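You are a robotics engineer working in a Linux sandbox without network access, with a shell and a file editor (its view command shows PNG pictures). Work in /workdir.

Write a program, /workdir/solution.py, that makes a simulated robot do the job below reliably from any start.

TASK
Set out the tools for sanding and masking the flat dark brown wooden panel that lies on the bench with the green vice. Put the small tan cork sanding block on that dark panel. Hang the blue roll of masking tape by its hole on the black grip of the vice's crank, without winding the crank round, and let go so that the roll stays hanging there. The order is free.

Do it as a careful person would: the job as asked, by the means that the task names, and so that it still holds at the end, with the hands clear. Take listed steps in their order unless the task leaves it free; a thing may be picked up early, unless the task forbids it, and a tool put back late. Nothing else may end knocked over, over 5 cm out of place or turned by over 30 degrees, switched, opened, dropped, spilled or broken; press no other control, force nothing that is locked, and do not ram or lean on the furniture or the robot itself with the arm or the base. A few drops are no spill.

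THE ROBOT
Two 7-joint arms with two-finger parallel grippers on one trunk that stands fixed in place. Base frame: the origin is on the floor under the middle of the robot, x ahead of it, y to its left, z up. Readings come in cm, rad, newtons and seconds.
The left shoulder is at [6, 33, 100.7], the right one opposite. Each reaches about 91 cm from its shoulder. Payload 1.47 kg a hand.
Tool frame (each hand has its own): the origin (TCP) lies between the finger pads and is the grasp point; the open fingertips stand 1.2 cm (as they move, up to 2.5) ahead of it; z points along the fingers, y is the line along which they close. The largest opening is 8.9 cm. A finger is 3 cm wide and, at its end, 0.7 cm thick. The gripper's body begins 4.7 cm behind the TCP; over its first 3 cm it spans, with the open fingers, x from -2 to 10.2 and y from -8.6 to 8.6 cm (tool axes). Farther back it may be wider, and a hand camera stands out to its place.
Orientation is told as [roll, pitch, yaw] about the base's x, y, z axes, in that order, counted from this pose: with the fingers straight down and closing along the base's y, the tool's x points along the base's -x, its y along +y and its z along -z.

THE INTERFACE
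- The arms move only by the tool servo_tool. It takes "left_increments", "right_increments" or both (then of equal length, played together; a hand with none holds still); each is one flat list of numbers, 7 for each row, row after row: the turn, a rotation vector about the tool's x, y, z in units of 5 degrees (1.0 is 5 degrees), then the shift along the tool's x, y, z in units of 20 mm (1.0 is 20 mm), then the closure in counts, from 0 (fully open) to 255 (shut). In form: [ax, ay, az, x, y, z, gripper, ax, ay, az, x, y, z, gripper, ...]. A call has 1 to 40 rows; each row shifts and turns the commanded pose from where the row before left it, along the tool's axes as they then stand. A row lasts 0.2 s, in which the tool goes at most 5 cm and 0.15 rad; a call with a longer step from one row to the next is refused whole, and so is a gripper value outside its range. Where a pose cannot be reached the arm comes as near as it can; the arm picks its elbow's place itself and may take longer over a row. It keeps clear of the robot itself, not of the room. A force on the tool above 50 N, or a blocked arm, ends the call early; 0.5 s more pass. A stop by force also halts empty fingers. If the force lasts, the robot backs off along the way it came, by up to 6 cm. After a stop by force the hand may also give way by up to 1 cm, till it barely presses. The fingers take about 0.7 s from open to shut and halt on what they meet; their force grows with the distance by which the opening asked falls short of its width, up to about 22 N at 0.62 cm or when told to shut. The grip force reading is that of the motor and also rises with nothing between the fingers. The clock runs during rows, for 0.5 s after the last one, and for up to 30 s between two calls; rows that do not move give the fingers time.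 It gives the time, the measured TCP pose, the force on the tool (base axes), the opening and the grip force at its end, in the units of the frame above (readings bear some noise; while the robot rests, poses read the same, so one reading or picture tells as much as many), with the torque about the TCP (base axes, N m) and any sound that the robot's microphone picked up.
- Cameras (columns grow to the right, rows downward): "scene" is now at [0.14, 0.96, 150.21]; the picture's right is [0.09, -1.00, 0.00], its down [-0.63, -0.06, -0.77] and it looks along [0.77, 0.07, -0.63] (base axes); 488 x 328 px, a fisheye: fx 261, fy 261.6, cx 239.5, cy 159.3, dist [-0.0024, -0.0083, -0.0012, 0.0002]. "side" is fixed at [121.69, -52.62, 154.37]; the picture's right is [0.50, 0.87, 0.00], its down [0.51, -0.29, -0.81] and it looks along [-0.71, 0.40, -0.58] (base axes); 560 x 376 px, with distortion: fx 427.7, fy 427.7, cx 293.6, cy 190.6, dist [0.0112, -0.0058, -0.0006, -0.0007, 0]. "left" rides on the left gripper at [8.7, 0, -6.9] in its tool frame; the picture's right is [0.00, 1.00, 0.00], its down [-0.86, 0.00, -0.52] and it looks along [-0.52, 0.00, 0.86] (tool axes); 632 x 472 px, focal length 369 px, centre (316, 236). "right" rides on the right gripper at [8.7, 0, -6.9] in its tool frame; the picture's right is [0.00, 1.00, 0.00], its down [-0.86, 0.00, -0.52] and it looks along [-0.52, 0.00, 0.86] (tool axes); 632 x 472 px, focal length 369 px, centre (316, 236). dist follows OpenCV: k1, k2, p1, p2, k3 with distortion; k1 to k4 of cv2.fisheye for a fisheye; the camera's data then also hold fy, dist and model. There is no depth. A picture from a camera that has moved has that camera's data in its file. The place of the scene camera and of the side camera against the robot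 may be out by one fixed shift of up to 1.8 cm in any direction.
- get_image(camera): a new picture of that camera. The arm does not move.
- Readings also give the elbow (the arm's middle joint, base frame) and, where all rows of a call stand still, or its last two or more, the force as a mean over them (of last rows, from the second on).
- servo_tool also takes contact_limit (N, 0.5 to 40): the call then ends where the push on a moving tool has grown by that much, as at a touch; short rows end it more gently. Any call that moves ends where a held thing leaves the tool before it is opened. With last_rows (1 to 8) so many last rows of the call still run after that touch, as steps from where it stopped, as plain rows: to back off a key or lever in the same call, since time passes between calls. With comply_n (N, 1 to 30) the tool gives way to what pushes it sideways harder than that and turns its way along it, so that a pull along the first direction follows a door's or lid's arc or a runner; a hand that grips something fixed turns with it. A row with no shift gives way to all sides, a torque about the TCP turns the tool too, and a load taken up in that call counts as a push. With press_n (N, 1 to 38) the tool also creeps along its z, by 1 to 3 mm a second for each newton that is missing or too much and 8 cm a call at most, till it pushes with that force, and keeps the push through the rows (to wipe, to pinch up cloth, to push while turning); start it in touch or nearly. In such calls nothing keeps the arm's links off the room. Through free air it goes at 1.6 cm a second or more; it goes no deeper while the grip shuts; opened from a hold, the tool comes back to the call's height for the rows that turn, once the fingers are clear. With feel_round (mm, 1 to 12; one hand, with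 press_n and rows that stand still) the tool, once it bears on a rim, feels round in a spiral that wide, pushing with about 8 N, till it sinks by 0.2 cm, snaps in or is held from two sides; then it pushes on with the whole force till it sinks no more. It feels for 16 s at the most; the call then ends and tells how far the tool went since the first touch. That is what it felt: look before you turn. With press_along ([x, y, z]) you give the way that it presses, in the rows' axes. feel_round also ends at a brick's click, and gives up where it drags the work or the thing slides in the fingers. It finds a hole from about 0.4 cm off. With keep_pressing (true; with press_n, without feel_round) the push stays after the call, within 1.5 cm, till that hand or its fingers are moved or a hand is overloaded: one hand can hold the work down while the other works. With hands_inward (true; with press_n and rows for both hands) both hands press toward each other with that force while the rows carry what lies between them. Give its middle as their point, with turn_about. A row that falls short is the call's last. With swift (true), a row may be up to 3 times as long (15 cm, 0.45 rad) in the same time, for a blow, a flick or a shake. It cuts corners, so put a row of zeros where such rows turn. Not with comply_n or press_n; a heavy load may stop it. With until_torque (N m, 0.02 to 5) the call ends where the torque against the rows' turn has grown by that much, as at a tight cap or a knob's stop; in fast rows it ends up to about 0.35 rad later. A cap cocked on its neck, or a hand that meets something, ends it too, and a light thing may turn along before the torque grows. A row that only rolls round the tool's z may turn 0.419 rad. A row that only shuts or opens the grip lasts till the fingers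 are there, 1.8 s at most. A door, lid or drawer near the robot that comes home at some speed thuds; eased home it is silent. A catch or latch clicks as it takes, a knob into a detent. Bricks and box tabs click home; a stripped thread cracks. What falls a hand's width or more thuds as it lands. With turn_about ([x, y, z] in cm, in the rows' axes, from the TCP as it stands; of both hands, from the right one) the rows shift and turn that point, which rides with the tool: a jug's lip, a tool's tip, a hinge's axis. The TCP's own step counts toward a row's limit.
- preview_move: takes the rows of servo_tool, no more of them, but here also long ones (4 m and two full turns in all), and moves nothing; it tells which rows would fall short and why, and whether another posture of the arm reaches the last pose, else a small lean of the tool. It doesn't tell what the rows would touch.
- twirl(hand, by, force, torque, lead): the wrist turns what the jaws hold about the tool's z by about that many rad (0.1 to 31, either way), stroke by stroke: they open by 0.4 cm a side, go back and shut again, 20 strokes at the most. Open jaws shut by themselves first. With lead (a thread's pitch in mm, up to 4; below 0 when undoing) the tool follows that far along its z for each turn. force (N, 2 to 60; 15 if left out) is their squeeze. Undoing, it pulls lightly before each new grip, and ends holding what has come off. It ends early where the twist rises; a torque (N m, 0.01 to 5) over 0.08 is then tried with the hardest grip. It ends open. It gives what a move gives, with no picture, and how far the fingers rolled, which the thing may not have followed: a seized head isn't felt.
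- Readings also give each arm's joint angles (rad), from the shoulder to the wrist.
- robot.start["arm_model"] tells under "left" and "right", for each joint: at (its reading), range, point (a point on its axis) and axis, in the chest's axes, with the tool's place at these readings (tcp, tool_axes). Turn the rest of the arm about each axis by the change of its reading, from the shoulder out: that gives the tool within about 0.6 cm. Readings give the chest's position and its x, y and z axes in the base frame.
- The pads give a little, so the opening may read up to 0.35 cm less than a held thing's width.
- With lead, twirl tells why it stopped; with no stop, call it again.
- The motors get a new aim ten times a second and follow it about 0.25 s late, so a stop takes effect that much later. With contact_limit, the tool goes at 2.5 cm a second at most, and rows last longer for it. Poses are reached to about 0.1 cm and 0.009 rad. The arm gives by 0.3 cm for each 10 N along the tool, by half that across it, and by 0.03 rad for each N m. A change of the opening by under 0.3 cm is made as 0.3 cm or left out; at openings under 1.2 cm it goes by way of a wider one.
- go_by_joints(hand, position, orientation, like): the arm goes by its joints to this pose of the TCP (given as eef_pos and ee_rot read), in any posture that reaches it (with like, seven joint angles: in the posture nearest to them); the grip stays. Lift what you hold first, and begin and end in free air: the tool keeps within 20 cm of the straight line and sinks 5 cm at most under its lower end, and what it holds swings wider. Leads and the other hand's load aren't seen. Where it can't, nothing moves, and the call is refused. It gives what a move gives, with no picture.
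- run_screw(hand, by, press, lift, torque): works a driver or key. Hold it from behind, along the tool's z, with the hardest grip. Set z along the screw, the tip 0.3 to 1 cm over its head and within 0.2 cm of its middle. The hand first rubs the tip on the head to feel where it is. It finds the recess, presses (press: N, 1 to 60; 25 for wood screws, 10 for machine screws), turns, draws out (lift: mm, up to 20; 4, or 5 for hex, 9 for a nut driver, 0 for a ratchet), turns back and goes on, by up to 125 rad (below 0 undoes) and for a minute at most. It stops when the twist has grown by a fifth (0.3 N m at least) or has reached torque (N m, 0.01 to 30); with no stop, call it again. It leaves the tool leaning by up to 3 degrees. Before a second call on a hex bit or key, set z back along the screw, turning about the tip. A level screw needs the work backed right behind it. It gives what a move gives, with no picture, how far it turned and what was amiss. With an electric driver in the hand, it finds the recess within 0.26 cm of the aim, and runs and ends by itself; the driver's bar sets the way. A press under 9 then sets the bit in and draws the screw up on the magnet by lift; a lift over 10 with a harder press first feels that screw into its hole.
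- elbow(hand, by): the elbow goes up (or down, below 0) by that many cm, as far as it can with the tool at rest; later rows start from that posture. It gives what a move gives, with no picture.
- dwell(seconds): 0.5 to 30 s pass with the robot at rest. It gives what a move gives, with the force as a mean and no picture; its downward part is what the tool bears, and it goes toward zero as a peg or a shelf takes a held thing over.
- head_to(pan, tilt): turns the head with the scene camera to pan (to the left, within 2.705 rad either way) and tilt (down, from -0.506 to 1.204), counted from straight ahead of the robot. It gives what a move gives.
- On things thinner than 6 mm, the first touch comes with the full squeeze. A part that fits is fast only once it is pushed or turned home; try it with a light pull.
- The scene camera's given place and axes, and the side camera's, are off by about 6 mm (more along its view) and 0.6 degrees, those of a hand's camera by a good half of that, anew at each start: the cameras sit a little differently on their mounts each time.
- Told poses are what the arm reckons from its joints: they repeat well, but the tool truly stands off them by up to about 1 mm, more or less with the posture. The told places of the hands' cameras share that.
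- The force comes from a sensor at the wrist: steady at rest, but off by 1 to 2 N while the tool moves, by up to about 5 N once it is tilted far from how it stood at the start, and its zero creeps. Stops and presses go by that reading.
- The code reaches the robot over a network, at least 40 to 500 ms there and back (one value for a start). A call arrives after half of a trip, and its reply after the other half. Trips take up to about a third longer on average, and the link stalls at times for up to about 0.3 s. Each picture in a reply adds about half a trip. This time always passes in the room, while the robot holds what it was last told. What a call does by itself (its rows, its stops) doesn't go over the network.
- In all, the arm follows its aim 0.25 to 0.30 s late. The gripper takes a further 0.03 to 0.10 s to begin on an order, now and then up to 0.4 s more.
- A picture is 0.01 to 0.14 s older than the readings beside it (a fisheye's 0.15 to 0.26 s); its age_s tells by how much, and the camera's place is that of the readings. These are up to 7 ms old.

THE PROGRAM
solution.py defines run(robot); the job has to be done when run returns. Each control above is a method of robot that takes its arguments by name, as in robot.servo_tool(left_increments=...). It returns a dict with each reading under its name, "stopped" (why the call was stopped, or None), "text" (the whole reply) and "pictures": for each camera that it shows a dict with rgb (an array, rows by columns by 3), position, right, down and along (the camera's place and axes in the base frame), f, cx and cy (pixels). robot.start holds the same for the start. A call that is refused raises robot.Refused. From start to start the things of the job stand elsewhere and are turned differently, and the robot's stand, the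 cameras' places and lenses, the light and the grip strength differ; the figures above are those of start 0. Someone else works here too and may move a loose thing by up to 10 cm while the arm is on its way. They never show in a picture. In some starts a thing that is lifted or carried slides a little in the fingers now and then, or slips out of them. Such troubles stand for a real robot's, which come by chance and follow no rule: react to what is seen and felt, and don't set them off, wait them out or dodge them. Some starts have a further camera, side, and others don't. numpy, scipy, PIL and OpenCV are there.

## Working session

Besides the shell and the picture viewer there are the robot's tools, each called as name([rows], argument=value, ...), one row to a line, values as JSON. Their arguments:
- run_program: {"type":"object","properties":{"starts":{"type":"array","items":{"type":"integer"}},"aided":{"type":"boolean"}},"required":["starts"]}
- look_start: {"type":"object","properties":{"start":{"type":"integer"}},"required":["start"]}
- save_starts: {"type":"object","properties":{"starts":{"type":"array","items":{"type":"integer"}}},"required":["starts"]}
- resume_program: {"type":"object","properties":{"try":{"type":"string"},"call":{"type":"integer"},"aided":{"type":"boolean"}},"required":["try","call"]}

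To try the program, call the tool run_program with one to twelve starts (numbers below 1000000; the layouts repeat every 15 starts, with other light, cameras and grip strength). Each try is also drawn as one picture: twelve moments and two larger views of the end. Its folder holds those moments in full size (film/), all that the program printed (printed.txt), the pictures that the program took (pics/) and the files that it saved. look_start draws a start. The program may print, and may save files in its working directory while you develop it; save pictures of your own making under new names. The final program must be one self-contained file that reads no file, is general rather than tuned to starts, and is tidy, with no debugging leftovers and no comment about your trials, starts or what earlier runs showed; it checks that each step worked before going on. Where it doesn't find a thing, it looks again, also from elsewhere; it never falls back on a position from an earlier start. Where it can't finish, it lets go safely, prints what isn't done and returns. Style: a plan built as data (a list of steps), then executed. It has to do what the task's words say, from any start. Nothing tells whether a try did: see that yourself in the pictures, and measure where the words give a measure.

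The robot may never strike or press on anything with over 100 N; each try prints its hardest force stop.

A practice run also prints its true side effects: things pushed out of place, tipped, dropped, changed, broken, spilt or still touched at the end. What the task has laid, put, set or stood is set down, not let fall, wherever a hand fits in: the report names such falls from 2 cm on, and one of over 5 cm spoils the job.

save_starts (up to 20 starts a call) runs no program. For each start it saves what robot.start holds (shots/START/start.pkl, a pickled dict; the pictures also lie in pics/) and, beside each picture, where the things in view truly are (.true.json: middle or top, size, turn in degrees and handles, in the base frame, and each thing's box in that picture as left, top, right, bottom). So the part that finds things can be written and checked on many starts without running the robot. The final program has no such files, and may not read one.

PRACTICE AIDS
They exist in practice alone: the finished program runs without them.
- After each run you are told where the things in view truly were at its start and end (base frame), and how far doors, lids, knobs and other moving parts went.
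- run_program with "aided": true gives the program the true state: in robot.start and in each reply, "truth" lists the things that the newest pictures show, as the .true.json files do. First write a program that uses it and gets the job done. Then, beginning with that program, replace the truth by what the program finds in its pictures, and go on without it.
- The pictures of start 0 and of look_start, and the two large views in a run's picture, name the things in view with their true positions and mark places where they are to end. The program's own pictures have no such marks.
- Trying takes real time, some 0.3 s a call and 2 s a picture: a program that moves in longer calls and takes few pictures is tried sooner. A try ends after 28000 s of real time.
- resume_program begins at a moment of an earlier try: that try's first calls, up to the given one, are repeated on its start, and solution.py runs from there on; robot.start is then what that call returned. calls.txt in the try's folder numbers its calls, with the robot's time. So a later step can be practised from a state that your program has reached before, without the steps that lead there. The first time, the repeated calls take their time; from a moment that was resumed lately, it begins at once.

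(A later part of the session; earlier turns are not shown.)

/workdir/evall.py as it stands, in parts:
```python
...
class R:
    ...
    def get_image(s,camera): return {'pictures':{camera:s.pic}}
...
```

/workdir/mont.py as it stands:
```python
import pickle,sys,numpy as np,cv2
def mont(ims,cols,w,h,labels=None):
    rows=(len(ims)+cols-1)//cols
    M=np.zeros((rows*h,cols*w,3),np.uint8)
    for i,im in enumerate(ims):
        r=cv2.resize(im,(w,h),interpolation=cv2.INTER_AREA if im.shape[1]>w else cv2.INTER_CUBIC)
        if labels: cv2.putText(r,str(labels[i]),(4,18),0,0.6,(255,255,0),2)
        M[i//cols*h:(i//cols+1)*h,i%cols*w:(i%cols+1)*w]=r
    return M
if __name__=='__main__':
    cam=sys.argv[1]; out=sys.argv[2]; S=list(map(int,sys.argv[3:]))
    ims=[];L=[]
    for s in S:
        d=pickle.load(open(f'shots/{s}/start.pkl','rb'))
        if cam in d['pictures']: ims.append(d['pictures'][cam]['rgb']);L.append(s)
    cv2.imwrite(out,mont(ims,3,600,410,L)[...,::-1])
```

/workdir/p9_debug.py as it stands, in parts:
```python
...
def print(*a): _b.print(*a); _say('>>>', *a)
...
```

run_program(starts=[1002,1003,1004,1005,1006,1007,1008,1009,1010,1011,1012,1013], aided=false)

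```text
start 1002: the program ran to its end; ended at 110 s after 65 calls; force stops 0; side effects: none; picture: runs/026_start1002/film.png
truly, at the start (base frame, cm): cork sanding block middle [74.7, 4.2, 89.7], turned 97.0 degrees; walnut top panel middle [77.0, -19.1, 88.9], turned -105.0 degrees; masking tape middle [56.1, 6.7, 89.2], turned -95.0 degrees; bench vice crank middle [44.9, 20.0, 97.3], turned to 0.0 degrees (shut 0.0, open 2400.0); bench vice jaw middle [52.8, 20.0, 95.4], slid to 0.0 (shut 0.0, open 6.0); wooden dowel middle [53.5, -16.2, 88.7], turned -90.0 degrees; parts bin middle [57.5, -16.9, 91.6], turned -90.0 degrees; wooden dowel middle [57.0, -17.3, 88.7], turned -90.0 degrees; brass spike middle [53.5, -27.3, 89.5], turned -90.0 degrees; wooden dowel middle [60.5, -17.5, 88.7], turned -90.0 degrees; parts bin middle [57.5, -27.4, 91.6], turned -90.0 degrees; brass spike middle [57.0, -27.4, 89.5], turned -90.0 degrees; brass spike middle [60.5, -27.2, 89.5], turned -90.0 degrees; rubber foot middle [53.5, -37.9, 88.8], turned -90.0 degrees; parts bin middle [57.5, -37.9, 91.6], turned -90.0 degrees; rubber foot middle [57.0, -38.5, 88.8], turned -90.0 degrees
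truly, at the end (base frame, cm): cork sanding block middle [77.0, -19.1, 91.5], turned 75.0 degrees; walnut top panel middle [77.0, -19.1, 88.9], turned -105.0 degrees; masking tape middle [42.7, 20.0, 97.2], turned -91.0 degrees; first woofer screw middle [68.3, -64.4, 104.3], slid to 0.0 (shut 0.0, open 1.4); rubber foot middle [53.5, -37.9, 88.8], turned -90.0 degrees; bench vice crank middle [44.9, 20.0, 97.3], turned to 0.0 degrees (shut 0.0, open 2400.0)
truly, parts that move: bench vice crank turns from 0 (shut) to 2400 (open) degrees: 0 at the start, 0 to 0 on the way, 0 at the end; bench vice jaw slides from 0 (shut) to 60 (open) mm: 0 at the start, 0 to 0 on the way, 0 at the end; first woofer screw slides from 0 (shut) to 14 (open) mm: 0 at the start, 0 to 0 on the way, 0 at the end
Done: get ready and find the vice
Done: put the cork block on the dark panel
Done: hang the roll of tape on the crank's grip
Done: take the hands clear

start 1003: the program ran to its end; ended at 147 s after 92 calls; force stops 0; side effects: none; picture: runs/026_start1003/film.png
truly, at the start (base frame, cm): cork sanding block middle [90.0, -7.4, 89.7], turned -86.0 degrees; walnut top panel middle [84.3, -30.4, 88.9], turned 74.0 degrees; masking tape middle [67.0, -1.1, 89.2], turned 4.0 degrees; bench vice crank middle [49.9, 15.0, 97.3], turned to 0.0 degrees (shut 0.0, open 2400.0); bench vice jaw middle [57.8, 15.0, 95.4], slid to 0.0 (shut 0.0, open 6.0); wooden dowel middle [58.5, -20.0, 88.7], turned -90.0 degrees; brass spike middle [58.5, -31.1, 89.5], turned -90.0 degrees; parts bin middle [62.5, -20.7, 91.6], turned -90.0 degrees; wooden dowel middle [62.0, -21.1, 88.7], turned -90.0 degrees; brass spike middle [62.0, -31.2, 89.5], turned -90.0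 degrees; parts bin middle [62.5, -31.2, 91.6], turned -90.0 degrees; wooden dowel middle [65.5, -21.3, 88.7], turned -90.0 degrees; brass spike middle [65.5, -31.0, 89.5], turned -90.0 degrees; parts bin middle [62.5, -41.7, 91.6], turned -90.0 degrees
truly, at the end (base frame, cm): cork sanding block middle [84.2, -30.5, 91.5], turned -47.0 degrees; walnut top panel middle [84.3, -30.4, 88.9], turned 74.0 degrees; masking tape middle [47.8, 15.0, 97.3], turned -90.0 degrees
truly, parts that move: bench vice crank turns from 0 (shut) to 2400 (open) degrees: 0 at the start, 0 to 0 on the way, 0 at the end; bench vice jaw slides from 0 (shut) to 60 (open) mm: 0 at the start, 0 to 0 on the way, 0 at the end
While trying to hang the roll of tape on the crank's grip: the roll has moved
While trying to hang the roll of tape on the crank's grip: stopped in row 7 (right hand): the held thing left the tool; the commanded pose is now the measured one
Done: get ready and find the vice
Done: put the cork block on the dark panel
Done: hang the roll of tape on the crank's grip
Done: take the hands clear

start 1004: the program ran to its end; ended at 209 s after 121 calls; force stops 1, the hardest at 50 N; side effects: none; picture: runs/026_start1004/film.png
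truly, at the start (base frame, cm): cork sanding block middle [53.3, -65.6, 89.7], turned -35.0 degrees; walnut top panel middle [33.8, -84.7, 88.9], turned -153.0 degrees; masking tape middle [44.2, -47.9, 89.2], turned 69.0 degrees; bench vice crank middle [49.4, -21.1, 97.3], turned to 0.0 degrees (shut 0.0, open 2400.0); parts bin middle [25.2, -63.2, 91.6], turned -135.0 degrees; wooden dowel middle [26.9, -65.7, 88.7], turned -135.0 degrees; bench vice jaw middle [55.0, -26.7, 95.4], slid to 0.0 (shut 0.0, open 6.0); parts bin middle [17.7, -70.6, 91.6], turned -135.0 degrees
truly, at the end (base frame, cm): cork sanding block middle [33.8, -84.8, 91.5], turned -153.0 degrees; walnut top panel middle [33.8, -84.7, 88.9], turned -153.0 degrees; masking tape middle [47.8, -19.5, 97.3], turned 44.0 degrees; parts bin middle [25.2, -63.2, 91.6], turned -135.0 degrees; wooden dowel middle [22.9, -59.9, 88.7], turned -135.0 degrees; wooden dowel middle [24.6, -63.1, 88.7], turned -135.0 degrees; wooden dowel middle [26.9, -65.7, 88.7], turned -135.0 degrees
truly, parts that move: bench vice crank turns from 0 (shut) to 2400 (open) degrees: 0 at the start, 0 to 0 on the way, 0 at the end; bench vice jaw slides from 0 (shut) to 60 (open) mm: 0 at the start, 0 to 0 on the way, 0 at the end
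While trying to put the cork block on the dark panel: the block slid down in the fingers
While trying to put the cork block on the dark panel: stopped in row 29 (right hand): the force on the tool passed its limit at 50 N (the readings are from after the stop); the commanded pose is now the measured one
While making safe: stopped in row 3 (right hand): the held thing left the tool; the commanded pose is now the measured one
While trying to put the cork block on the dark panel: the block slid down in the fingers
Done: get ready and find the vice
Done: put the cork block on the dark panel
Done: hang the roll of tape on the crank's grip
Done: take the hands clear

start 1005: the program ran to its end; ended at 149 s after 92 calls; force stops 0; side effects: none; picture: runs/026_start1005/film.png
truly, at the start (base frame, cm): cork sanding block middle [56.5, -15.2, 89.7], turned 141.0 degrees; walnut top panel middle [78.0, -39.1, 88.9], turned -90.0 degrees; masking tape middle [70.0, 0.6, 89.2], turned -54.0 degrees; bench vice crank middle [44.9, 15.0, 97.3], turned to 0.0 degrees (shut 0.0, open 2400.0); bench vice jaw middle [52.8, 15.0, 95.4], slid to 0.0 (shut 0.0, open 6.0); wooden dowel middle [53.5, -34.4, 88.7], turned -90.0 degrees; parts bin middle [57.5, -35.1, 91.6], turned -90.0 degrees; wooden dowel middle [57.0, -35.5, 88.7], turned -90.0 degrees; wooden dowel middle [60.5, -35.7, 88.7], turned -90.0 degrees; brass spike middle [53.5, -45.5, 89.5], turned -90.0 degrees; parts bin middle [57.5, -45.6, 91.6], turned -90.0 degrees; brass spike middle [57.0, -45.6, 89.5], turned -90.0 degrees
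truly, at the end (base frame, cm): cork sanding block middle [77.8, -39.1, 91.5], turned 90.0 degrees; walnut top panel middle [78.0, -39.1, 88.9], turned -90.0 degrees; masking tape middle [42.4, 15.0, 97.2], turned -91.0 degrees; rubber foot middle [53.5, -56.1, 88.8], turned -90.0 degrees; brass spike middle [53.5, -45.5, 89.5], turned -90.0 degrees; first woofer screw middle [68.3, -69.4, 104.3], slid to 0.0 (shut 0.0, open 1.4); parts bin middle [57.5, -56.1, 91.6], turned -90.0 degrees; parts bin middle [57.5, -45.6, 91.6], turned -90.0 degrees; brass spike middle [57.0, -45.6, 89.5], turned -90.0 degrees; rubber foot middle [57.0, -56.7, 88.8], turned -90.0 degrees
truly, parts that move: bench vice crank turns from 0 (shut) to 2400 (open) degrees: 0 at the start, 0 to 0 on the way, 0 at the end; bench vice jaw slides from 0 (shut) to 60 (open) mm: 0 at the start, 0 to 0 on the way, 0 at the end; first woofer screw slides from 0 (shut) to 14 (open) mm: 0 at the start, 0 to 0 on the way, 0 at the end; fourth woofer screw slides from 0 (shut) to 14 (open) mm: 0 at the start, 0 to 0 on the way, 0 at the end; second woofer screw slides from 0 (shut) to 14 (open) mm: 0 at the start, 0 to 0 on the way, 0 at the end
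While trying to hang the roll of tape on the crank's grip: the roll has moved
While trying to hang the roll of tape on the crank's grip: stopped in row 8 (right hand): the held thing left the tool; the commanded pose is now the measured one
Done: get ready and find the vice
Done: put the cork block on the dark panel
Done: hang the roll of tape on the crank's grip
Done: take the hands clear

start 1006: the program ran to its end; ended at 100 s after 64 calls; force stops 0; side effects: none; picture: runs/026_start1006/film.png
truly, at the start (base frame, cm): cork sanding block middle [79.8, -7.1, 89.7], turned -121.0 degrees; walnut top panel middle [77.4, -30.4, 88.9], turned 76.0 degrees; masking tape middle [59.7, -7.9, 89.2], turned 103.0 degrees; bench vice crank middle [44.9, 20.0, 97.3], turned to 0.0 degrees (shut 0.0, open 2400.0); bench vice jaw middle [52.8, 20.0, 95.4], slid to 0.0 (shut 0.0, open 6.0); wooden dowel middle [53.5, -26.6, 88.7], turned -90.0 degrees; parts bin middle [57.5, -27.3, 91.6], turned -90.0 degrees; wooden dowel middle [57.0, -27.7, 88.7], turned -90.0 degrees; wooden dowel middle [60.5, -27.9, 88.7], turned -90.0 degrees; brass spike middle [53.5, -37.7, 89.5], turned -90.0 degrees; parts bin middle [57.5, -37.8, 91.6], turned -90.0 degrees; brass spike middle [57.0, -37.8, 89.5], turned -90.0 degrees; brass spike middle [60.5, -37.6, 89.5], turned -90.0 degrees
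truly, at the end (base frame, cm): cork sanding block middle [77.0, -30.3, 91.5], turned -105.0 degrees; walnut top panel middle [77.4, -30.4, 88.9], turned 76.0 degrees; masking tape middle [42.6, 20.0, 97.2], turned 90.0 degrees; rubber foot middle [53.5, -48.3, 88.8], turned -90.0 degrees; parts bin middle [57.5, -48.3, 91.6], turned -90.0 degrees; rubber foot middle [57.0, -48.9, 88.8], turned -90.0 degrees; brass spike middle [53.5, -37.7, 89.5], turned -90.0 degrees; bench vice crank middle [44.9, 20.0, 97.3], turned to 0.0 degrees (shut 0.0, open 2400.0)
truly, parts that move: bench vice crank turns from 0 (shut) to 2400 (open) degrees: 0 at the start, 0 to 0 on the way, 0 at the end; bench vice jaw slides from 0 (shut) to 60 (open) mm: 0 at the start, 0 to 0 on the way, 0 at the end
Done: get ready and find the vice
Done: put the cork block on the dark panel
Done: hang the roll of tape on the crank's grip
Done: take the hands clear

start 1007: the program ran to its end; ended at 150 s after 94 calls; force stops 0; side effects: none; picture: runs/026_start1007/film.png
truly, at the start (base frame, cm): cork sanding block middle [87.4, -14.3, 89.7], turned -67.0 degrees; walnut top panel middle [80.2, -37.7, 88.9], turned 87.0 degrees; masking tape middle [65.8, -13.9, 89.2], turned 20.0 degrees; bench vice crank middle [49.9, 10.0, 97.3], turned to 0.0 degrees (shut 0.0, open 2400.0); bench vice jaw middle [57.8, 10.0, 95.4], slid to 0.0 (shut 0.0, open 6.0); wooden dowel middle [58.5, -38.6, 88.7], turned -90.0 degrees
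truly, at the end (base frame, cm): cork sanding block middle [80.1, -37.8, 91.5], turned -94.0 degrees; walnut top panel middle [80.2, -37.7, 88.9], turned 87.0 degrees; masking tape middle [47.7, 10.0, 97.3], turned 88.0 degrees; brass spike middle [58.5, -49.7, 89.5], turned -90.0 degrees
truly, parts that move: bench vice crank turns from 0 (shut) to 2400 (open) degrees: 0 at the start, 0 to 0 on the way, 0 at the end; bench vice jaw slides from 0 (shut) to 60 (open) mm: 0 at the start, 0 to 0 on the way, 0 at the end; first woofer screw slides from 0 (shut) to 14 (open) mm: 0 at the start, 0 to 0 on the way, 0 at the end
While trying to put the cork block on the dark panel: stopped in row 6 (right hand): the held thing left the tool; the commanded pose is now the measured one
While trying to put the cork block on the dark panel: the block is no longer there
Done: get ready and find the vice
Done: put the cork block on the dark panel
Done: hang the roll of tape on the crank's grip
Done: take the hands clear

start 1008: the program ran to its end; ended at 117 s after 65 calls; force stops 0; side effects: none; picture: runs/026_start1008/film.png
truly, at the start (base frame, cm): cork sanding block middle [84.7, -14.6, 89.7], turned -124.0 degrees; walnut top panel middle [86.4, -44.7, 88.9], turned 93.0 degrees; masking tape middle [68.2, 2.0, 89.2], turned 87.0 degrees; bench vice crank middle [49.9, 15.0, 97.3], turned to 0.0 degrees (shut 0.0, open 2400.0); bench vice jaw middle [57.8, 15.0, 95.4], slid to 0.0 (shut 0.0, open 6.0); wooden dowel middle [58.5, -31.2, 88.7], turned -90.0 degrees; parts bin middle [62.5, -31.9, 91.6], turned -90.0 degrees; wooden dowel middle [62.0, -32.3, 88.7], turned -90.0 degrees; wooden dowel middle [65.5, -32.5, 88.7], turned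 -90.0 degrees; parts bin middle [62.5, -42.4, 91.6], turned -90.0 degrees
truly, at the end (base frame, cm): cork sanding block middle [86.5, -44.6, 91.5], turned -88.0 degrees; walnut top panel middle [86.4, -44.7, 88.9], turned 93.0 degrees; masking tape middle [47.7, 15.0, 97.3], turned 89.0 degrees; rubber foot middle [58.5, -52.9, 88.8], turned -90.0 degrees
truly, parts that move: bench vice crank turns from 0 (shut) to 2400 (open) degrees: 0 at the start, 0 to 0 on the way, 0 at the end; bench vice jaw slides from 0 (shut) to 60 (open) mm: 0 at the start, 0 to 0 on the way, 0 at the end; first woofer screw slides from 0 (shut) to 14 (open) mm: 0 at the start, 0 to 0 on the way, 0 at the end; fourth woofer screw slides from 0 (shut) to 14 (open) mm: 0 at the start, 0 to 0 on the way, 0 at the end; second woofer screw slides from 0 (shut) to 14 (open) mm: 0 at the start, 0 to 0 on the way, 0 at the end; third woofer screw slides from 0 (shut) to 14 (open) mm: 0 at the start, 0 to 0 on the way, 0 at the end
Done: get ready and find the vice
Done: put the cork block on the dark panel
Done: hang the roll of tape on the crank's grip
Done: take the hands clear

start 1009: the program ran to its end; ended at 143 s after 67 calls; force stops 0; side effects: none; picture: runs/026_start1009/film.png
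truly, at the start (base frame, cm): cork sanding block middle [65.8, -61.2, 89.7], turned 4.0 degrees; walnut top panel middle [32.5, -84.7, 88.9], turned -124.0 degrees; masking tape middle [52.2, -44.3, 89.2], turned -55.0 degrees; parts bin middle [30.0, -58.4, 91.6], turned -135.0 degrees; wooden dowel middle [29.4, -58.3, 88.7], turned -135.0 degrees; wooden dowel middle [27.7, -55.1, 88.7], turned -135.0 degrees; wooden dowel middle [31.7, -60.9, 88.7], turned -135.0 degrees; bench vice crank middle [49.4, -21.1, 97.3], turned to 0.0 degrees (shut 0.0, open 2400.0); parts bin middle [22.6, -65.8, 91.6], turned -135.0 degrees; brass spike middle [22.2, -65.5, 89.5], turned -135.0 degrees; brass spike middle [19.8, -62.9, 89.5], turned -135.0 degrees; bench vice jaw middle [55.0, -26.7, 95.4], slid to 0.0 (shut 0.0, open 6.0); parts bin middle [15.1, -73.3, 91.6], turned -135.0 degrees; rubber foot middle [12.3, -70.4, 88.8], turned -135.0 degrees; rubber foot middle [14.4, -73.3, 88.8], turned -135.0 degrees; wax tin middle [76.3, -53.8, 89.6], turned 45.0 degrees
truly, at the end (base frame, cm): cork sanding block middle [32.5, -84.8, 91.5], turned 12.0 degrees; walnut top panel middle [32.5, -84.7, 88.9], turned -124.0 degrees; masking tape middle [47.8, -19.6, 97.2], turned -134.0 degrees; parts bin middle [30.0, -58.4, 91.6], turned -135.0 degrees; wooden dowel middle [27.7, -55.1, 88.7], turned -135.0 degrees; wooden dowel middle [29.4, -58.3, 88.7], turned -135.0 degrees; wooden dowel middle [31.7, -60.9, 88.7], turned -135.0 degrees; parts bin middle [22.6, -65.8, 91.6], turned -135.0 degrees; brass spike middle [24.8, -67.8, 89.5], turned -135.0 degrees; brass spike middle [22.2, -65.5, 89.5], turned -135.0 degrees; brass spike middle [19.8, -62.9, 89.5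], turned -135.0 degrees
truly, parts that move: bench vice crank turns from 0 (shut) to 2400 (open) degrees: 0 at the start, 0 to 0 on the way, 0 at the end; bench vice jaw slides from 0 (shut) to 60 (open) mm: 0 at the start, 0 to 0 on the way, 0 at the end; first woofer screw slides from 0 (shut) to 14 (open) mm: 0 at the start, 0 to 0 on the way, 0 at the end; fourth woofer screw slides from 0 (shut) to 14 (open) mm: 0 at the start, 0 to 0 on the way, 0 at the end
Done: get ready and find the vice
Done: put the cork block on the dark panel
Done: hang the roll of tape on the crank's grip
Done: take the hands clear

start 1010: the program ran to its end; ended at 97 s after 61 calls; force stops 0; side effects: none; picture: runs/026_start1010/film.png
truly, at the start (base frame, cm): cork sanding block middle [82.1, 2.7, 89.7], turned 79.0 degrees; walnut top panel middle [78.7, -16.8, 88.9], turned 96.0 degrees; masking tape middle [59.2, -3.6, 89.2], turned 62.0 degrees; bench vice crank middle [44.9, 20.0, 97.3], turned to 0.0 degrees (shut 0.0, open 2400.0); bench vice jaw middle [52.8, 20.0, 95.4], slid to 0.0 (shut 0.0, open 6.0); wooden dowel middle [53.5, -17.5, 88.7], turned -90.0 degrees; parts bin middle [57.5, -18.2, 91.6], turned -90.0 degrees; wooden dowel middle [57.0, -18.6, 88.7], turned -90.0 degrees; brass spike middle [53.5, -28.6, 89.5], turned -90.0 degrees; wooden dowel middle [60.5, -18.8, 88.7], turned -90.0 degrees; parts bin middle [57.5, -28.7, 91.6], turned -90.0 degrees; brass spike middle [57.0, -28.7, 89.5], turned -90.0 degrees; brass spike middle [60.5, -28.5, 89.5], turned -90.0 degrees; rubber foot middle [53.5, -39.2, 88.8], turned -90.0 degrees; parts bin middle [57.5, -39.2, 91.6], turned -90.0 degrees; rubber foot middle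 [57.0, -39.8, 88.8], turned -90.0 degrees
truly, at the end (base frame, cm): cork sanding block middle [78.9, -16.8, 91.5], turned 96.0 degrees; walnut top panel middle [78.7, -16.8, 88.9], turned 96.0 degrees; masking tape middle [42.5, 20.0, 97.2], turned 88.0 degrees; rubber foot middle [53.5, -39.2, 88.8], turned -90.0 degrees; bench vice crank middle [44.9, 20.0, 97.3], turned to 0.0 degrees (shut 0.0, open 2400.0)
truly, parts that move: bench vice crank turns from 0 (shut) to 2400 (open) degrees: 0 at the start, 0 to 0 on the way, 0 at the end; bench vice jaw slides from 0 (shut) to 60 (open) mm: 0 at the start, 0 to 0 on the way, 0 at the end
Done: get ready and find the vice
Done: put the cork block on the dark panel
Done: hang the roll of tape on the crank's grip
Done: take the hands clear

start 1011: the program ran to its end; ended at 136 s after 88 calls; force stops 0; side effects: none; picture: runs/026_start1011/film.png
truly, at the start (base frame, cm): cork sanding block middle [76.1, 4.3, 89.7], turned -60.0 degrees; walnut top panel middle [80.8, -17.9, 88.9], turned 95.0 degrees; masking tape middle [60.5, -3.4, 89.2], turned 138.0 degrees; bench vice crank middle [44.9, 15.0, 97.3], turned to 0.0 degrees (shut 0.0, open 2400.0); bench vice jaw middle [52.8, 15.0, 95.4], slid to 0.0 (shut 0.0, open 6.0); wooden dowel middle [53.5, -18.5, 88.7], turned -90.0 degrees; parts bin middle [57.5, -19.2, 91.6], turned -90.0 degrees; wooden dowel middle [57.0, -19.6, 88.7], turned -90.0 degrees; brass spike middle [53.5, -29.6, 89.5], turned -90.0 degrees; wooden dowel middle [60.5, -19.8, 88.7], turned -90.0 degrees; parts bin middle [57.5, -29.7, 91.6], turned -90.0 degrees; brass spike middle [57.0, -29.7, 89.5], turned -90.0 degrees; brass spike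 middle [60.5, -29.5, 89.5], turned -90.0 degrees; rubber foot middle [53.5, -40.2, 88.8], turned -90.0 degrees; parts bin middle [57.5, -40.2, 91.6], turned -90.0 degrees; rubber foot middle [57.0, -40.8, 88.8], turned -90.0 degrees
truly, at the end (base frame, cm): cork sanding block middle [80.6, -17.8, 91.5], turned -85.0 degrees; walnut top panel middle [80.8, -17.9, 88.9], turned 95.0 degrees; masking tape middle [42.7, 15.0, 97.2], turned 89.0 degrees; rubber foot middle [53.5, -40.2, 88.8], turned -90.0 degrees
truly, parts that move: bench vice crank turns from 0 (shut) to 2400 (open) degrees: 0 at the start, 0 to 0 on the way, 0 at the end; bench vice jaw slides from 0 (shut) to 60 (open) mm: 0 at the start, 0 to 0 on the way, 0 at the end
While trying to put the cork block on the dark panel: the block does not show where the fingers should have it
While making safe: the block does not show where the fingers should have it
Done: get ready and find the vice
Done: put the cork block on the dark panel
Done: hang the roll of tape on the crank's grip
Done: take the hands clear

start 1012: the program ran to its end; ended at 106 s after 65 calls; force stops 0; side effects: none; picture: runs/026_start1012/film.png
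truly, at the start (base frame, cm): cork sanding block middle [74.5, -4.4, 89.7], turned -86.0 degrees; walnut top panel middle [77.9, -48.7, 88.9], turned 77.0 degrees; masking tape middle [54.2, -11.2, 89.2], turned 93.0 degrees; bench vice crank middle [44.9, 15.0, 97.3], turned to 0.0 degrees (shut 0.0, open 2400.0); bench vice jaw middle [52.8, 15.0, 95.4], slid to 0.0 (shut 0.0, open 6.0); wooden dowel middle [53.5, -31.3, 88.7], turned -90.0 degrees; parts bin middle [57.5, -32.0, 91.6], turned -90.0 degrees; wooden dowel middle [57.0, -32.4, 88.7], turned -90.0 degrees; brass spike middle [53.5, -42.4, 89.5], turned -90.0 degrees; wooden dowel middle [60.5, -32.6, 88.7], turned -90.0 degrees; parts bin middle [57.5, -42.5, 91.6], turned -90.0 degrees; brass spike middle [57.0, -42.5, 89.5], turned -90.0 degrees
truly, at the end (base frame, cm): cork sanding block middle [77.8, -49.1, 91.5], turned -103.0 degrees; walnut top panel middle [77.9, -48.7, 88.9], turned 77.0 degrees; masking tape middle [42.6, 15.0, 97.3], turned 90.0 degrees; rubber foot middle [53.5, -53.0, 88.8], turned -90.0 degrees; parts bin middle [57.5, -53.0, 91.6], turned -90.0 degrees; brass spike middle [53.5, -42.4, 89.5], turned -90.0 degrees; rubber foot middle [57.0, -53.6, 88.8], turned -90.0 degrees; parts bin middle [57.5, -42.5, 91.6], turned -90.0 degrees; brass spike middle [57.0, -42.5, 89.5], turned -90.0 degrees
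truly, parts that move: bench vice crank turns from 0 (shut) to 2400 (open) degrees: 0 at the start, 0 to 0 on the way, 0 at the end; bench vice jaw slides from 0 (shut) to 60 (open) mm: 0 at the start, 0 to 0 on the way, 0 at the end; first woofer screw slides from 0 (shut) to 14 (open) mm: 0 at the start, 0 to 0 on the way, 0 at the end; fourth woofer screw slides from 0 (shut) to 14 (open) mm: 0 at the start, 0 to 0 on the way, 0 at the end
Done: get ready and find the vice
Done: put the cork block on the dark panel
Done: hang the roll of tape on the crank's grip
Done: take the hands clear

start 1013: the program ran to its end; ended at 104 s after 67 calls; force stops 0; side effects: none; picture: runs/026_start1013/film.png
truly, at the start (base frame, cm): cork sanding block middle [81.1, -23.8, 89.7], turned 94.0 degrees; walnut top panel middle [80.1, -47.0, 88.9], turned 93.0 degrees; masking tape middle [58.6, -14.6, 89.2], turned -41.0 degrees; bench vice crank middle [44.9, 10.0, 97.3], turned to 0.0 degrees (shut 0.0, open 2400.0); wooden dowel middle [53.5, -29.4, 88.7], turned -90.0 degrees; bench vice jaw middle [52.8, 10.0, 95.4], slid to 0.0 (shut 0.0, open 6.0); parts bin middle [57.5, -30.1, 91.6], turned -90.0 degrees; wooden dowel middle [57.0, -30.5, 88.7], turned -90.0 degrees; brass spike middle [53.5, -40.5, 89.5], turned -90.0 degrees; wooden dowel middle [60.5, -30.7, 88.7], turned -90.0 degrees; parts bin middle [57.5, -40.6, 91.6], turned -90.0 degrees; brass spike middle [57.0, -40.6, 89.5], turned -90.0 degrees; brass spike middle [60.5, -40.4, 89.5], turned -90.0 degrees; rubber foot middle [53.5, -51.1, 88.8], turned -90.0 degrees; parts bin middle [57.5, -51.1, 91.6], turned -90.0 degrees; rubber foot middle [57.0, -51.7, 88.8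], turned -90.0 degrees
truly, at the end (base frame, cm): cork sanding block middle [79.9, -47.1, 91.5], turned 78.0 degrees; walnut top panel middle [80.1, -47.0, 88.9], turned 93.0 degrees; masking tape middle [42.6, 10.0, 97.2], turned -90.0 degrees; rubber foot middle [53.5, -51.1, 88.8], turned -90.0 degrees; parts bin middle [57.5, -51.1, 91.6], turned -90.0 degrees; brass spike middle [53.5, -40.5, 89.5], turned -90.0 degrees; rubber foot middle [57.0, -51.7, 88.8], turned -90.0 degrees; parts bin middle [57.5, -40.6, 91.6], turned -90.0 degrees
truly, parts that move: bench vice crank turns from 0 (shut) to 2400 (open) degrees: 0 at the start, 0 to 0 on the way, 0 at the end; bench vice jaw slides from 0 (shut) to 60 (open) mm: 0 at the start, 0 to 0 on the way, 0 at the end; first woofer screw slides from 0 (shut) to 14 (open) mm: 0 at the start, 0 to 0 on the way, 0 at the end; fourth woofer screw slides from 0 (shut) to 14 (open) mm: 0 at the start, 0 to 0 on the way, 0 at the end; second woofer screw slides from 0 (shut) to 14 (open) mm: 0 at the start, 0 to 0 on the way, 0 at the end
Done: get ready and find the vice
Done: put the cork block on the dark panel
Done: hang the roll of tape on the crank's grip
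Done: take the hands clear
```

```bash
cd /workdir && cut -c1-200 runs/026_start1004/calls.txt | sed -n '20,75p'; ls runs/026_start1004/pics | grep png | tr '\n' ' '; ls runs/026_start1004/film; echo; cut -c1-160 runs/026_start1011/calls.txt | sed -n '20,50p'
```

```text
20 32.6 s servo_tool
21 38.5 s servo_tool
22 38.8 s get_image
23 40.6 s servo_tool
24 40.8 s get_image
25 42.3 s servo_tool
26 44.5 s servo_tool
27 46.4 s servo_tool
28 48.6 s servo_tool
29 48.9 s get_image
30 50.4 s servo_tool
31 51.8 s servo_tool
32 53.7 s servo_tool
33 56.5 s servo_tool
34 59.6 s go_by_joints
35 60.0 s get_image
36 62.6 s go_by_joints
37 62.9 s get_image
38 65.2 s servo_tool
39 71.2 s servo_tool
40 71.5 s get_image
41 73.3 s servo_tool
42 73.6 s get_image
43 75.0 s servo_tool
44 77.2 s servo_tool
45 79.1 s servo_tool
46 80.7 s servo_tool
47 81.0 s get_image
48 87.9 s servo_tool
49 89.5 s servo_tool
50 90.8 s servo_tool
51 94.0 s servo_tool
52 96.5 s go_by_joints
53 98.1 s servo_tool
54 98.4 s get_image
55 99.7 s go_by_joints
56 100.1 s get_image
57 101.6 s servo_tool
58 104.7 s servo_tool
59 105.0 s get_image
60 106.8 s servo_tool
61 107.1 s get_image
62 108.4 s servo_tool
63 110.7 s servo_tool
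64 112.7 s servo_tool
65 114.4 s servo_tool
66 114.7 s get_image
67 116.2 s servo_tool
68 117.7 s servo_tool
69 119.5 s servo_tool
70 122.1 s servo_tool
71 124.5 s go_by_joints
72 124.8 s get_image
73 126.0 s go_by_joints
74 126.2 s get_image
75 127.8 s servo_tool
000_left.png 000_right.png 000_scene.png 000_side.png 005_right.png 008_right.png 010_right.png 014_right.png 016_right.png 019_right.png 021_right.png 024_right.png 028_right.png 030_right.png 036_right.png 044_right.png 047_right.png 051_right.png 053_right.png 059_right.png 068_right.png 071_right.png 074_right.png 077_right.png 083_right.png 091_right.png 093_right.png 097_right.png 099_right.png 105_right.png 107_right.png 114_right.png 117_right.png 120_right.png 123_right.png 128_right.png 133_right.png 137_right.png 143_right.png 147_right.png 00_0s.png
01_17s.png
02_30s.png
03_50s.png
04_71s.png
05_88s.png
06_105s.png
07_118s.png
08_139s.png
09_164s.png
10_188s.png
11_209s.png

20 34.1 s servo_tool
21 34.1 s get_image
22 35.7 s servo_tool
23 35.7 s get_image
24 36.9 s servo_tool
25 38.9 s servo_tool
26 40.7 s servo_tool
27 42.1 s servo_tool
28 42.2 s get_image
29 43.1 s servo_tool
30 46.4 s servo_tool
31 46.5 s get_image
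32 47.4 s servo_tool
33 50.2 s servo_tool
34 53.8 s servo_tool
35 55.1 s servo_tool
36 56.7 s servo_tool
37 59.8 s servo_tool
38 61.4 s go_by_joints
39 61.5 s get_image
40 62.9 s go_by_joints
41 63.0 s get_image
42 64.2 s servo_tool
43 67.2 s servo_tool
44 67.2 s get_image
45 68.8 s servo_tool
46 68.8 s get_image
47 70.0 s servo_tool
48 72.0 s servo_tool
49 73.8 s servo_tool
50 75.2 s servo_tool
```

View /workdir/runs/026_start1004/film.png

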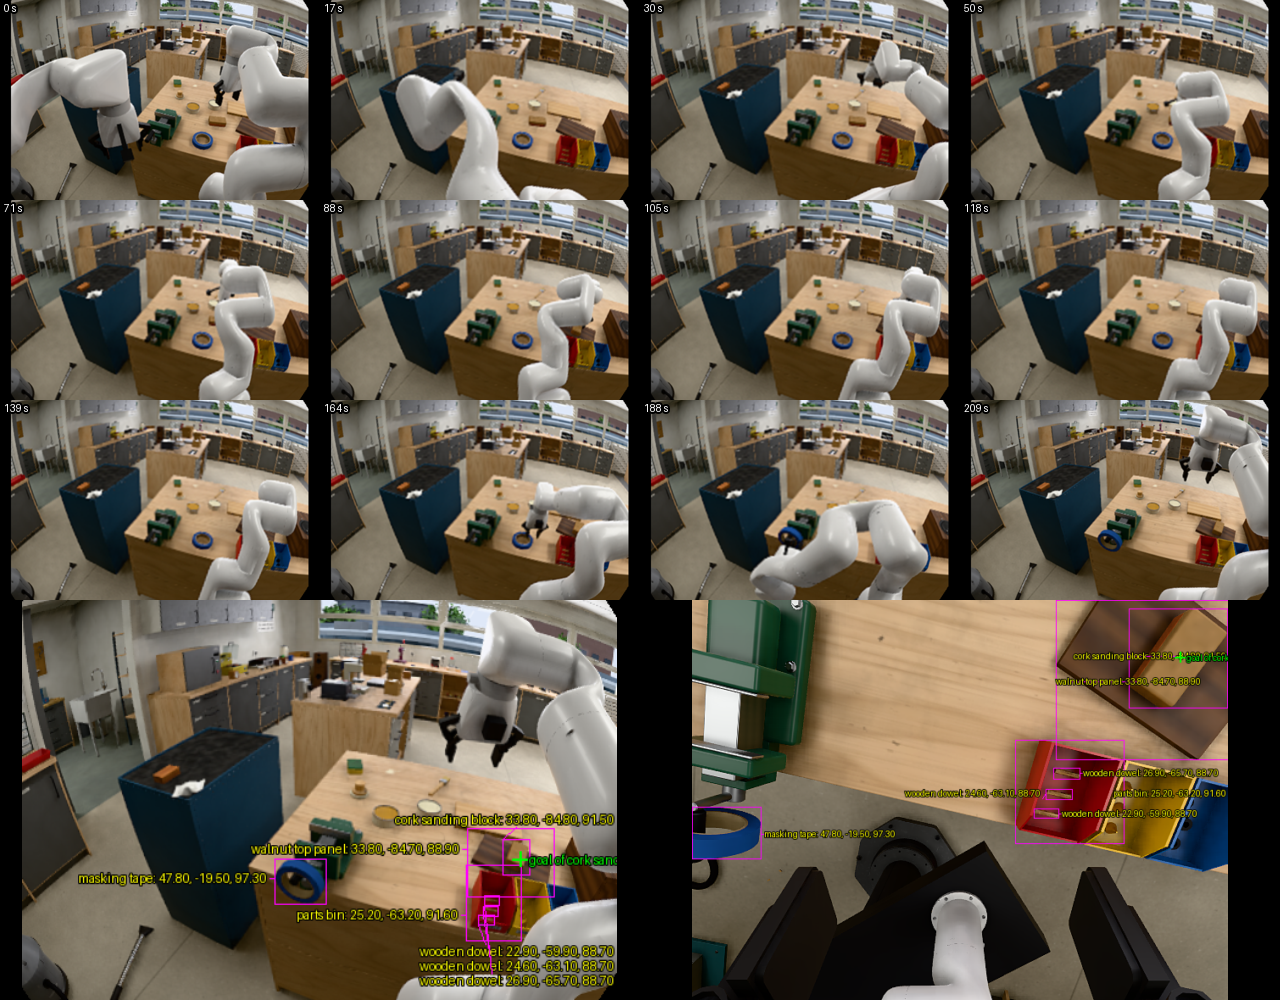

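```bash
cd /workdir && cat > probe.py <<'EOF'
def run(robot):
    s = robot.start
    print({k: v for k, v in s.items() if k.startswith('right_') or k in ('stopped', 'clock')})
    r = robot.get_image(camera='right')
    T = r.get('truth') or []
    T = T['things'] if isinstance(T, dict) else T
    print([(t['name'], t['centre'], t['yaw'], t['tilt']) for t in T if 'cork' in t['name'] or 'walnut' in t['name']])
    robot.get_image(camera='scene')
EOF
cp probe.py solution.py
```

```text
(no output)
```

resume_program(try="026_start1004", call=48, aided=true)

```text
start 1004: the program ran to its end; ended at 89 s after 2 calls; force stops 1, the hardest at 50 N; side effects: none; picture: runs/027_start1004/film.png
truly, at the start (base frame, cm): cork sanding block middle [53.3, -65.6, 89.7], turned -35.0 degrees; walnut top panel middle [33.8, -84.7, 88.9], turned -153.0 degrees; masking tape middle [44.2, -47.9, 89.2], turned 69.0 degrees; bench vice crank middle [49.4, -21.1, 97.3], turned to 0.0 degrees (shut 0.0, open 2400.0); parts bin middle [25.2, -63.2, 91.6], turned -135.0 degrees; wooden dowel middle [26.9, -65.7, 88.7], turned -135.0 degrees; bench vice jaw middle [55.0, -26.7, 95.4], slid to 0.0 (shut 0.0, open 6.0); parts bin middle [17.7, -70.6, 91.6], turned -135.0 degrees
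truly, at the end (base frame, cm): cork sanding block middle [34.3, -83.9, 91.5], turned -148.0 degrees; walnut top panel middle [33.8, -84.7, 88.9], turned -153.0 degrees; masking tape middle [44.2, -47.9, 89.2], turned 69.0 degrees; brass spike middle [20.0, -72.6, 89.5], turned -135.0 degrees; parts bin middle [17.7, -70.6, 91.6], turned -135.0 degrees; parts bin middle [25.2, -63.2, 91.6], turned -135.0 degrees; brass spike middle [17.4, -70.3, 89.5], turned -135.0 degrees; birch glue panel middle [54.4, -94.0, 88.9], turned -135.0 degrees; parts bin middle [10.3, -78.1, 91.6], turned -135.0 degrees; brass spike middle [15.0, -67.7, 89.5], turned -135.0 degrees; rubber foot middle [9.6, -78.1, 88.8], turned -135.0 degrees; rubber foot middle [7.5, -75.2, 88.8], turned -135.0 degrees; walnut cabinet middle [9.2, -108.2, 95.3], turned -135.0 degrees; glue pot middle [68.7, -75.6, 89.6], turned 45.0 degrees; second woofer screw middle [-1.6, -105.4, 104.3], slid to 0.0 (shut 0.0, open 1.4)
truly, parts that move: bench vice crank turns from 0 (shut) to 2400 (open) degrees: 0 at the start, 0 to 0 on the way, 0 at the end; bench vice jaw slides from 0 (shut) to 60 (open) mm: 0 at the start, 0 to 0 on the way, 0 at the end; second woofer screw slides from 0 (shut) to 14 (open) mm: 0 at the start, 0 to 0 on the way, 0 at the end
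{'stopped': 'stopped in row 29 (right hand): the force on the tool passed its limit at 50 N (the readings are from after the stop); the commanded pose is now the measured one', 'clock': 87.9, 'right_eef_pos': [34.42, -83.93, 95.04], 'right_ee_rot': [-0.003, -0.007, 2.124], 'right_ft_force': [0.2, -0.2, 0.1], 'right_torque': [0.03, 0.02, 0.01], 'right_width': 6.2, 'right_grasp_force': 0.0, 'right_joint angles': [-0.262, 0.677, -1.108, 1.529, 0.618, 1.33, -0.417], 'right_elbow': [24.29, -42.83, 122.12]}
[('cork sanding block', [34.4, -83.9, 91.5], -148.0, 0), ('walnut top panel', [33.8, -84.7, 88.9], -153.0, 0), ('walnut cabinet', [9.2, -108.2, 95.3], -135.0, 0)]
```

resume_program(try="026_start1004", call=47, aided=true)

```text
start 1004: the program ran to its end; ended at 82 s after 2 calls; force stops 0; side effects: sanding block is still touched; picture: runs/028_start1004/film.png
truly, at the start (base frame, cm): cork sanding block middle [53.3, -65.6, 89.7], turned -35.0 degrees; walnut top panel middle [33.8, -84.7, 88.9], turned -153.0 degrees; masking tape middle [44.2, -47.9, 89.2], turned 69.0 degrees; bench vice crank middle [49.4, -21.1, 97.3], turned to 0.0 degrees (shut 0.0, open 2400.0); parts bin middle [25.2, -63.2, 91.6], turned -135.0 degrees; wooden dowel middle [26.9, -65.7, 88.7], turned -135.0 degrees; bench vice jaw middle [55.0, -26.7, 95.4], slid to 0.0 (shut 0.0, open 6.0); parts bin middle [17.7, -70.6, 91.6], turned -135.0 degrees
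truly, at the end (base frame, cm): cork sanding block middle [53.3, -65.7, 92.2], turned -35.0 degrees; walnut top panel middle [33.8, -84.7, 88.9], turned -153.0 degrees; masking tape middle [44.2, -47.9, 89.2], turned 69.0 degrees; glue pot middle [68.7, -75.6, 89.6], turned 45.0 degrees; wax tin middle [71.5, -58.6, 89.6], turned 45.0 degrees; parts bin middle [25.2, -63.2, 91.6], turned -135.0 degrees; birch glue panel middle [54.4, -94.0, 88.9], turned -135.0 degrees; brass spike middle [20.0, -72.6, 89.5], turned -135.0 degrees; parts bin middle [17.7, -70.6, 91.6], turned -135.0 degrees; brass spike middle [17.4, -70.3, 89.5], turned -135.0 degrees; felt wax pad middle [89.9, -58.6, 90.7], turned 135.0 degrees; brass spike middle [15.0, -67.7, 89.5], turned -135.0 degrees; bench vice jaw middle [55.0, -26.7, 95.4], slid to 0.0 (shut 0.0, open 6.0); glue brush middle [82.3, -93.1, 88.8], turned -155.0 degrees; parts bin middle [10.3, -78.1, 91.6], turned -135.0 degrees; bench vice crank middle [49.4, -21.1, 97.3], turned to 0.0 degrees (shut 0.0, open 2400.0)
truly, parts that move: bench vice crank turns from 0 (shut) to 2400 (open) degrees: 0 at the start, 0 to 0 on the way, 0 at the end; bench vice jaw slides from 0 (shut) to 60 (open) mm: 0 at the start, 0 to 0 on the way, 0 at the end
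{'stopped': None, 'clock': 81.0, 'right_eef_pos': [53.24, -65.59, 93.08], 'right_ee_rot': [-0.003, -0.002, -2.176], 'right_ft_force': [0.6, -0.3, -0.8], 'right_torque': [0.05, 0.09, 0.0], 'right_width': 6.2, 'right_grasp_force': 28.2, 'right_joint angles': [-0.017, 0.475, -0.717, 1.639, 0.332, 1.157, -1.782], 'right_elbow': [22.9, -36.79, 124.91]}
[('cork sanding block', [53.3, -65.7, 92.2], -35.0, 0), ('walnut top panel', [33.8, -84.7, 88.9], -153.0, 0)]
```

```bash
cd /workdir && ls runs/026_start1011/pics | grep right.png | tr '\n' ' '; python - <<'EOF'
import glob,cv2
from mont import mont
F=sorted(glob.glob('runs/026_start1011/pics/*right.png'))[7:13]
ims=[cv2.imread(f) for f in F]
cv2.imwrite('v/a.png',mont(ims,3,560,418,[f[-13:] for f in F]))
EOF
```

```text
000_right.png 006_right.png 009_right.png 011_right.png 015_right.png 018_right.png 020_right.png 023_right.png 026_right.png 029_right.png 035_right.png 039_right.png 049_right.png 051_right.png 055_right.png 057_right.png 063_right.png 065_right.png 073_right.png 075_right.png 079_right.png 081_right.png 087_right.png 092_right.png 096_right.png 102_right.png 107_right.png 
```

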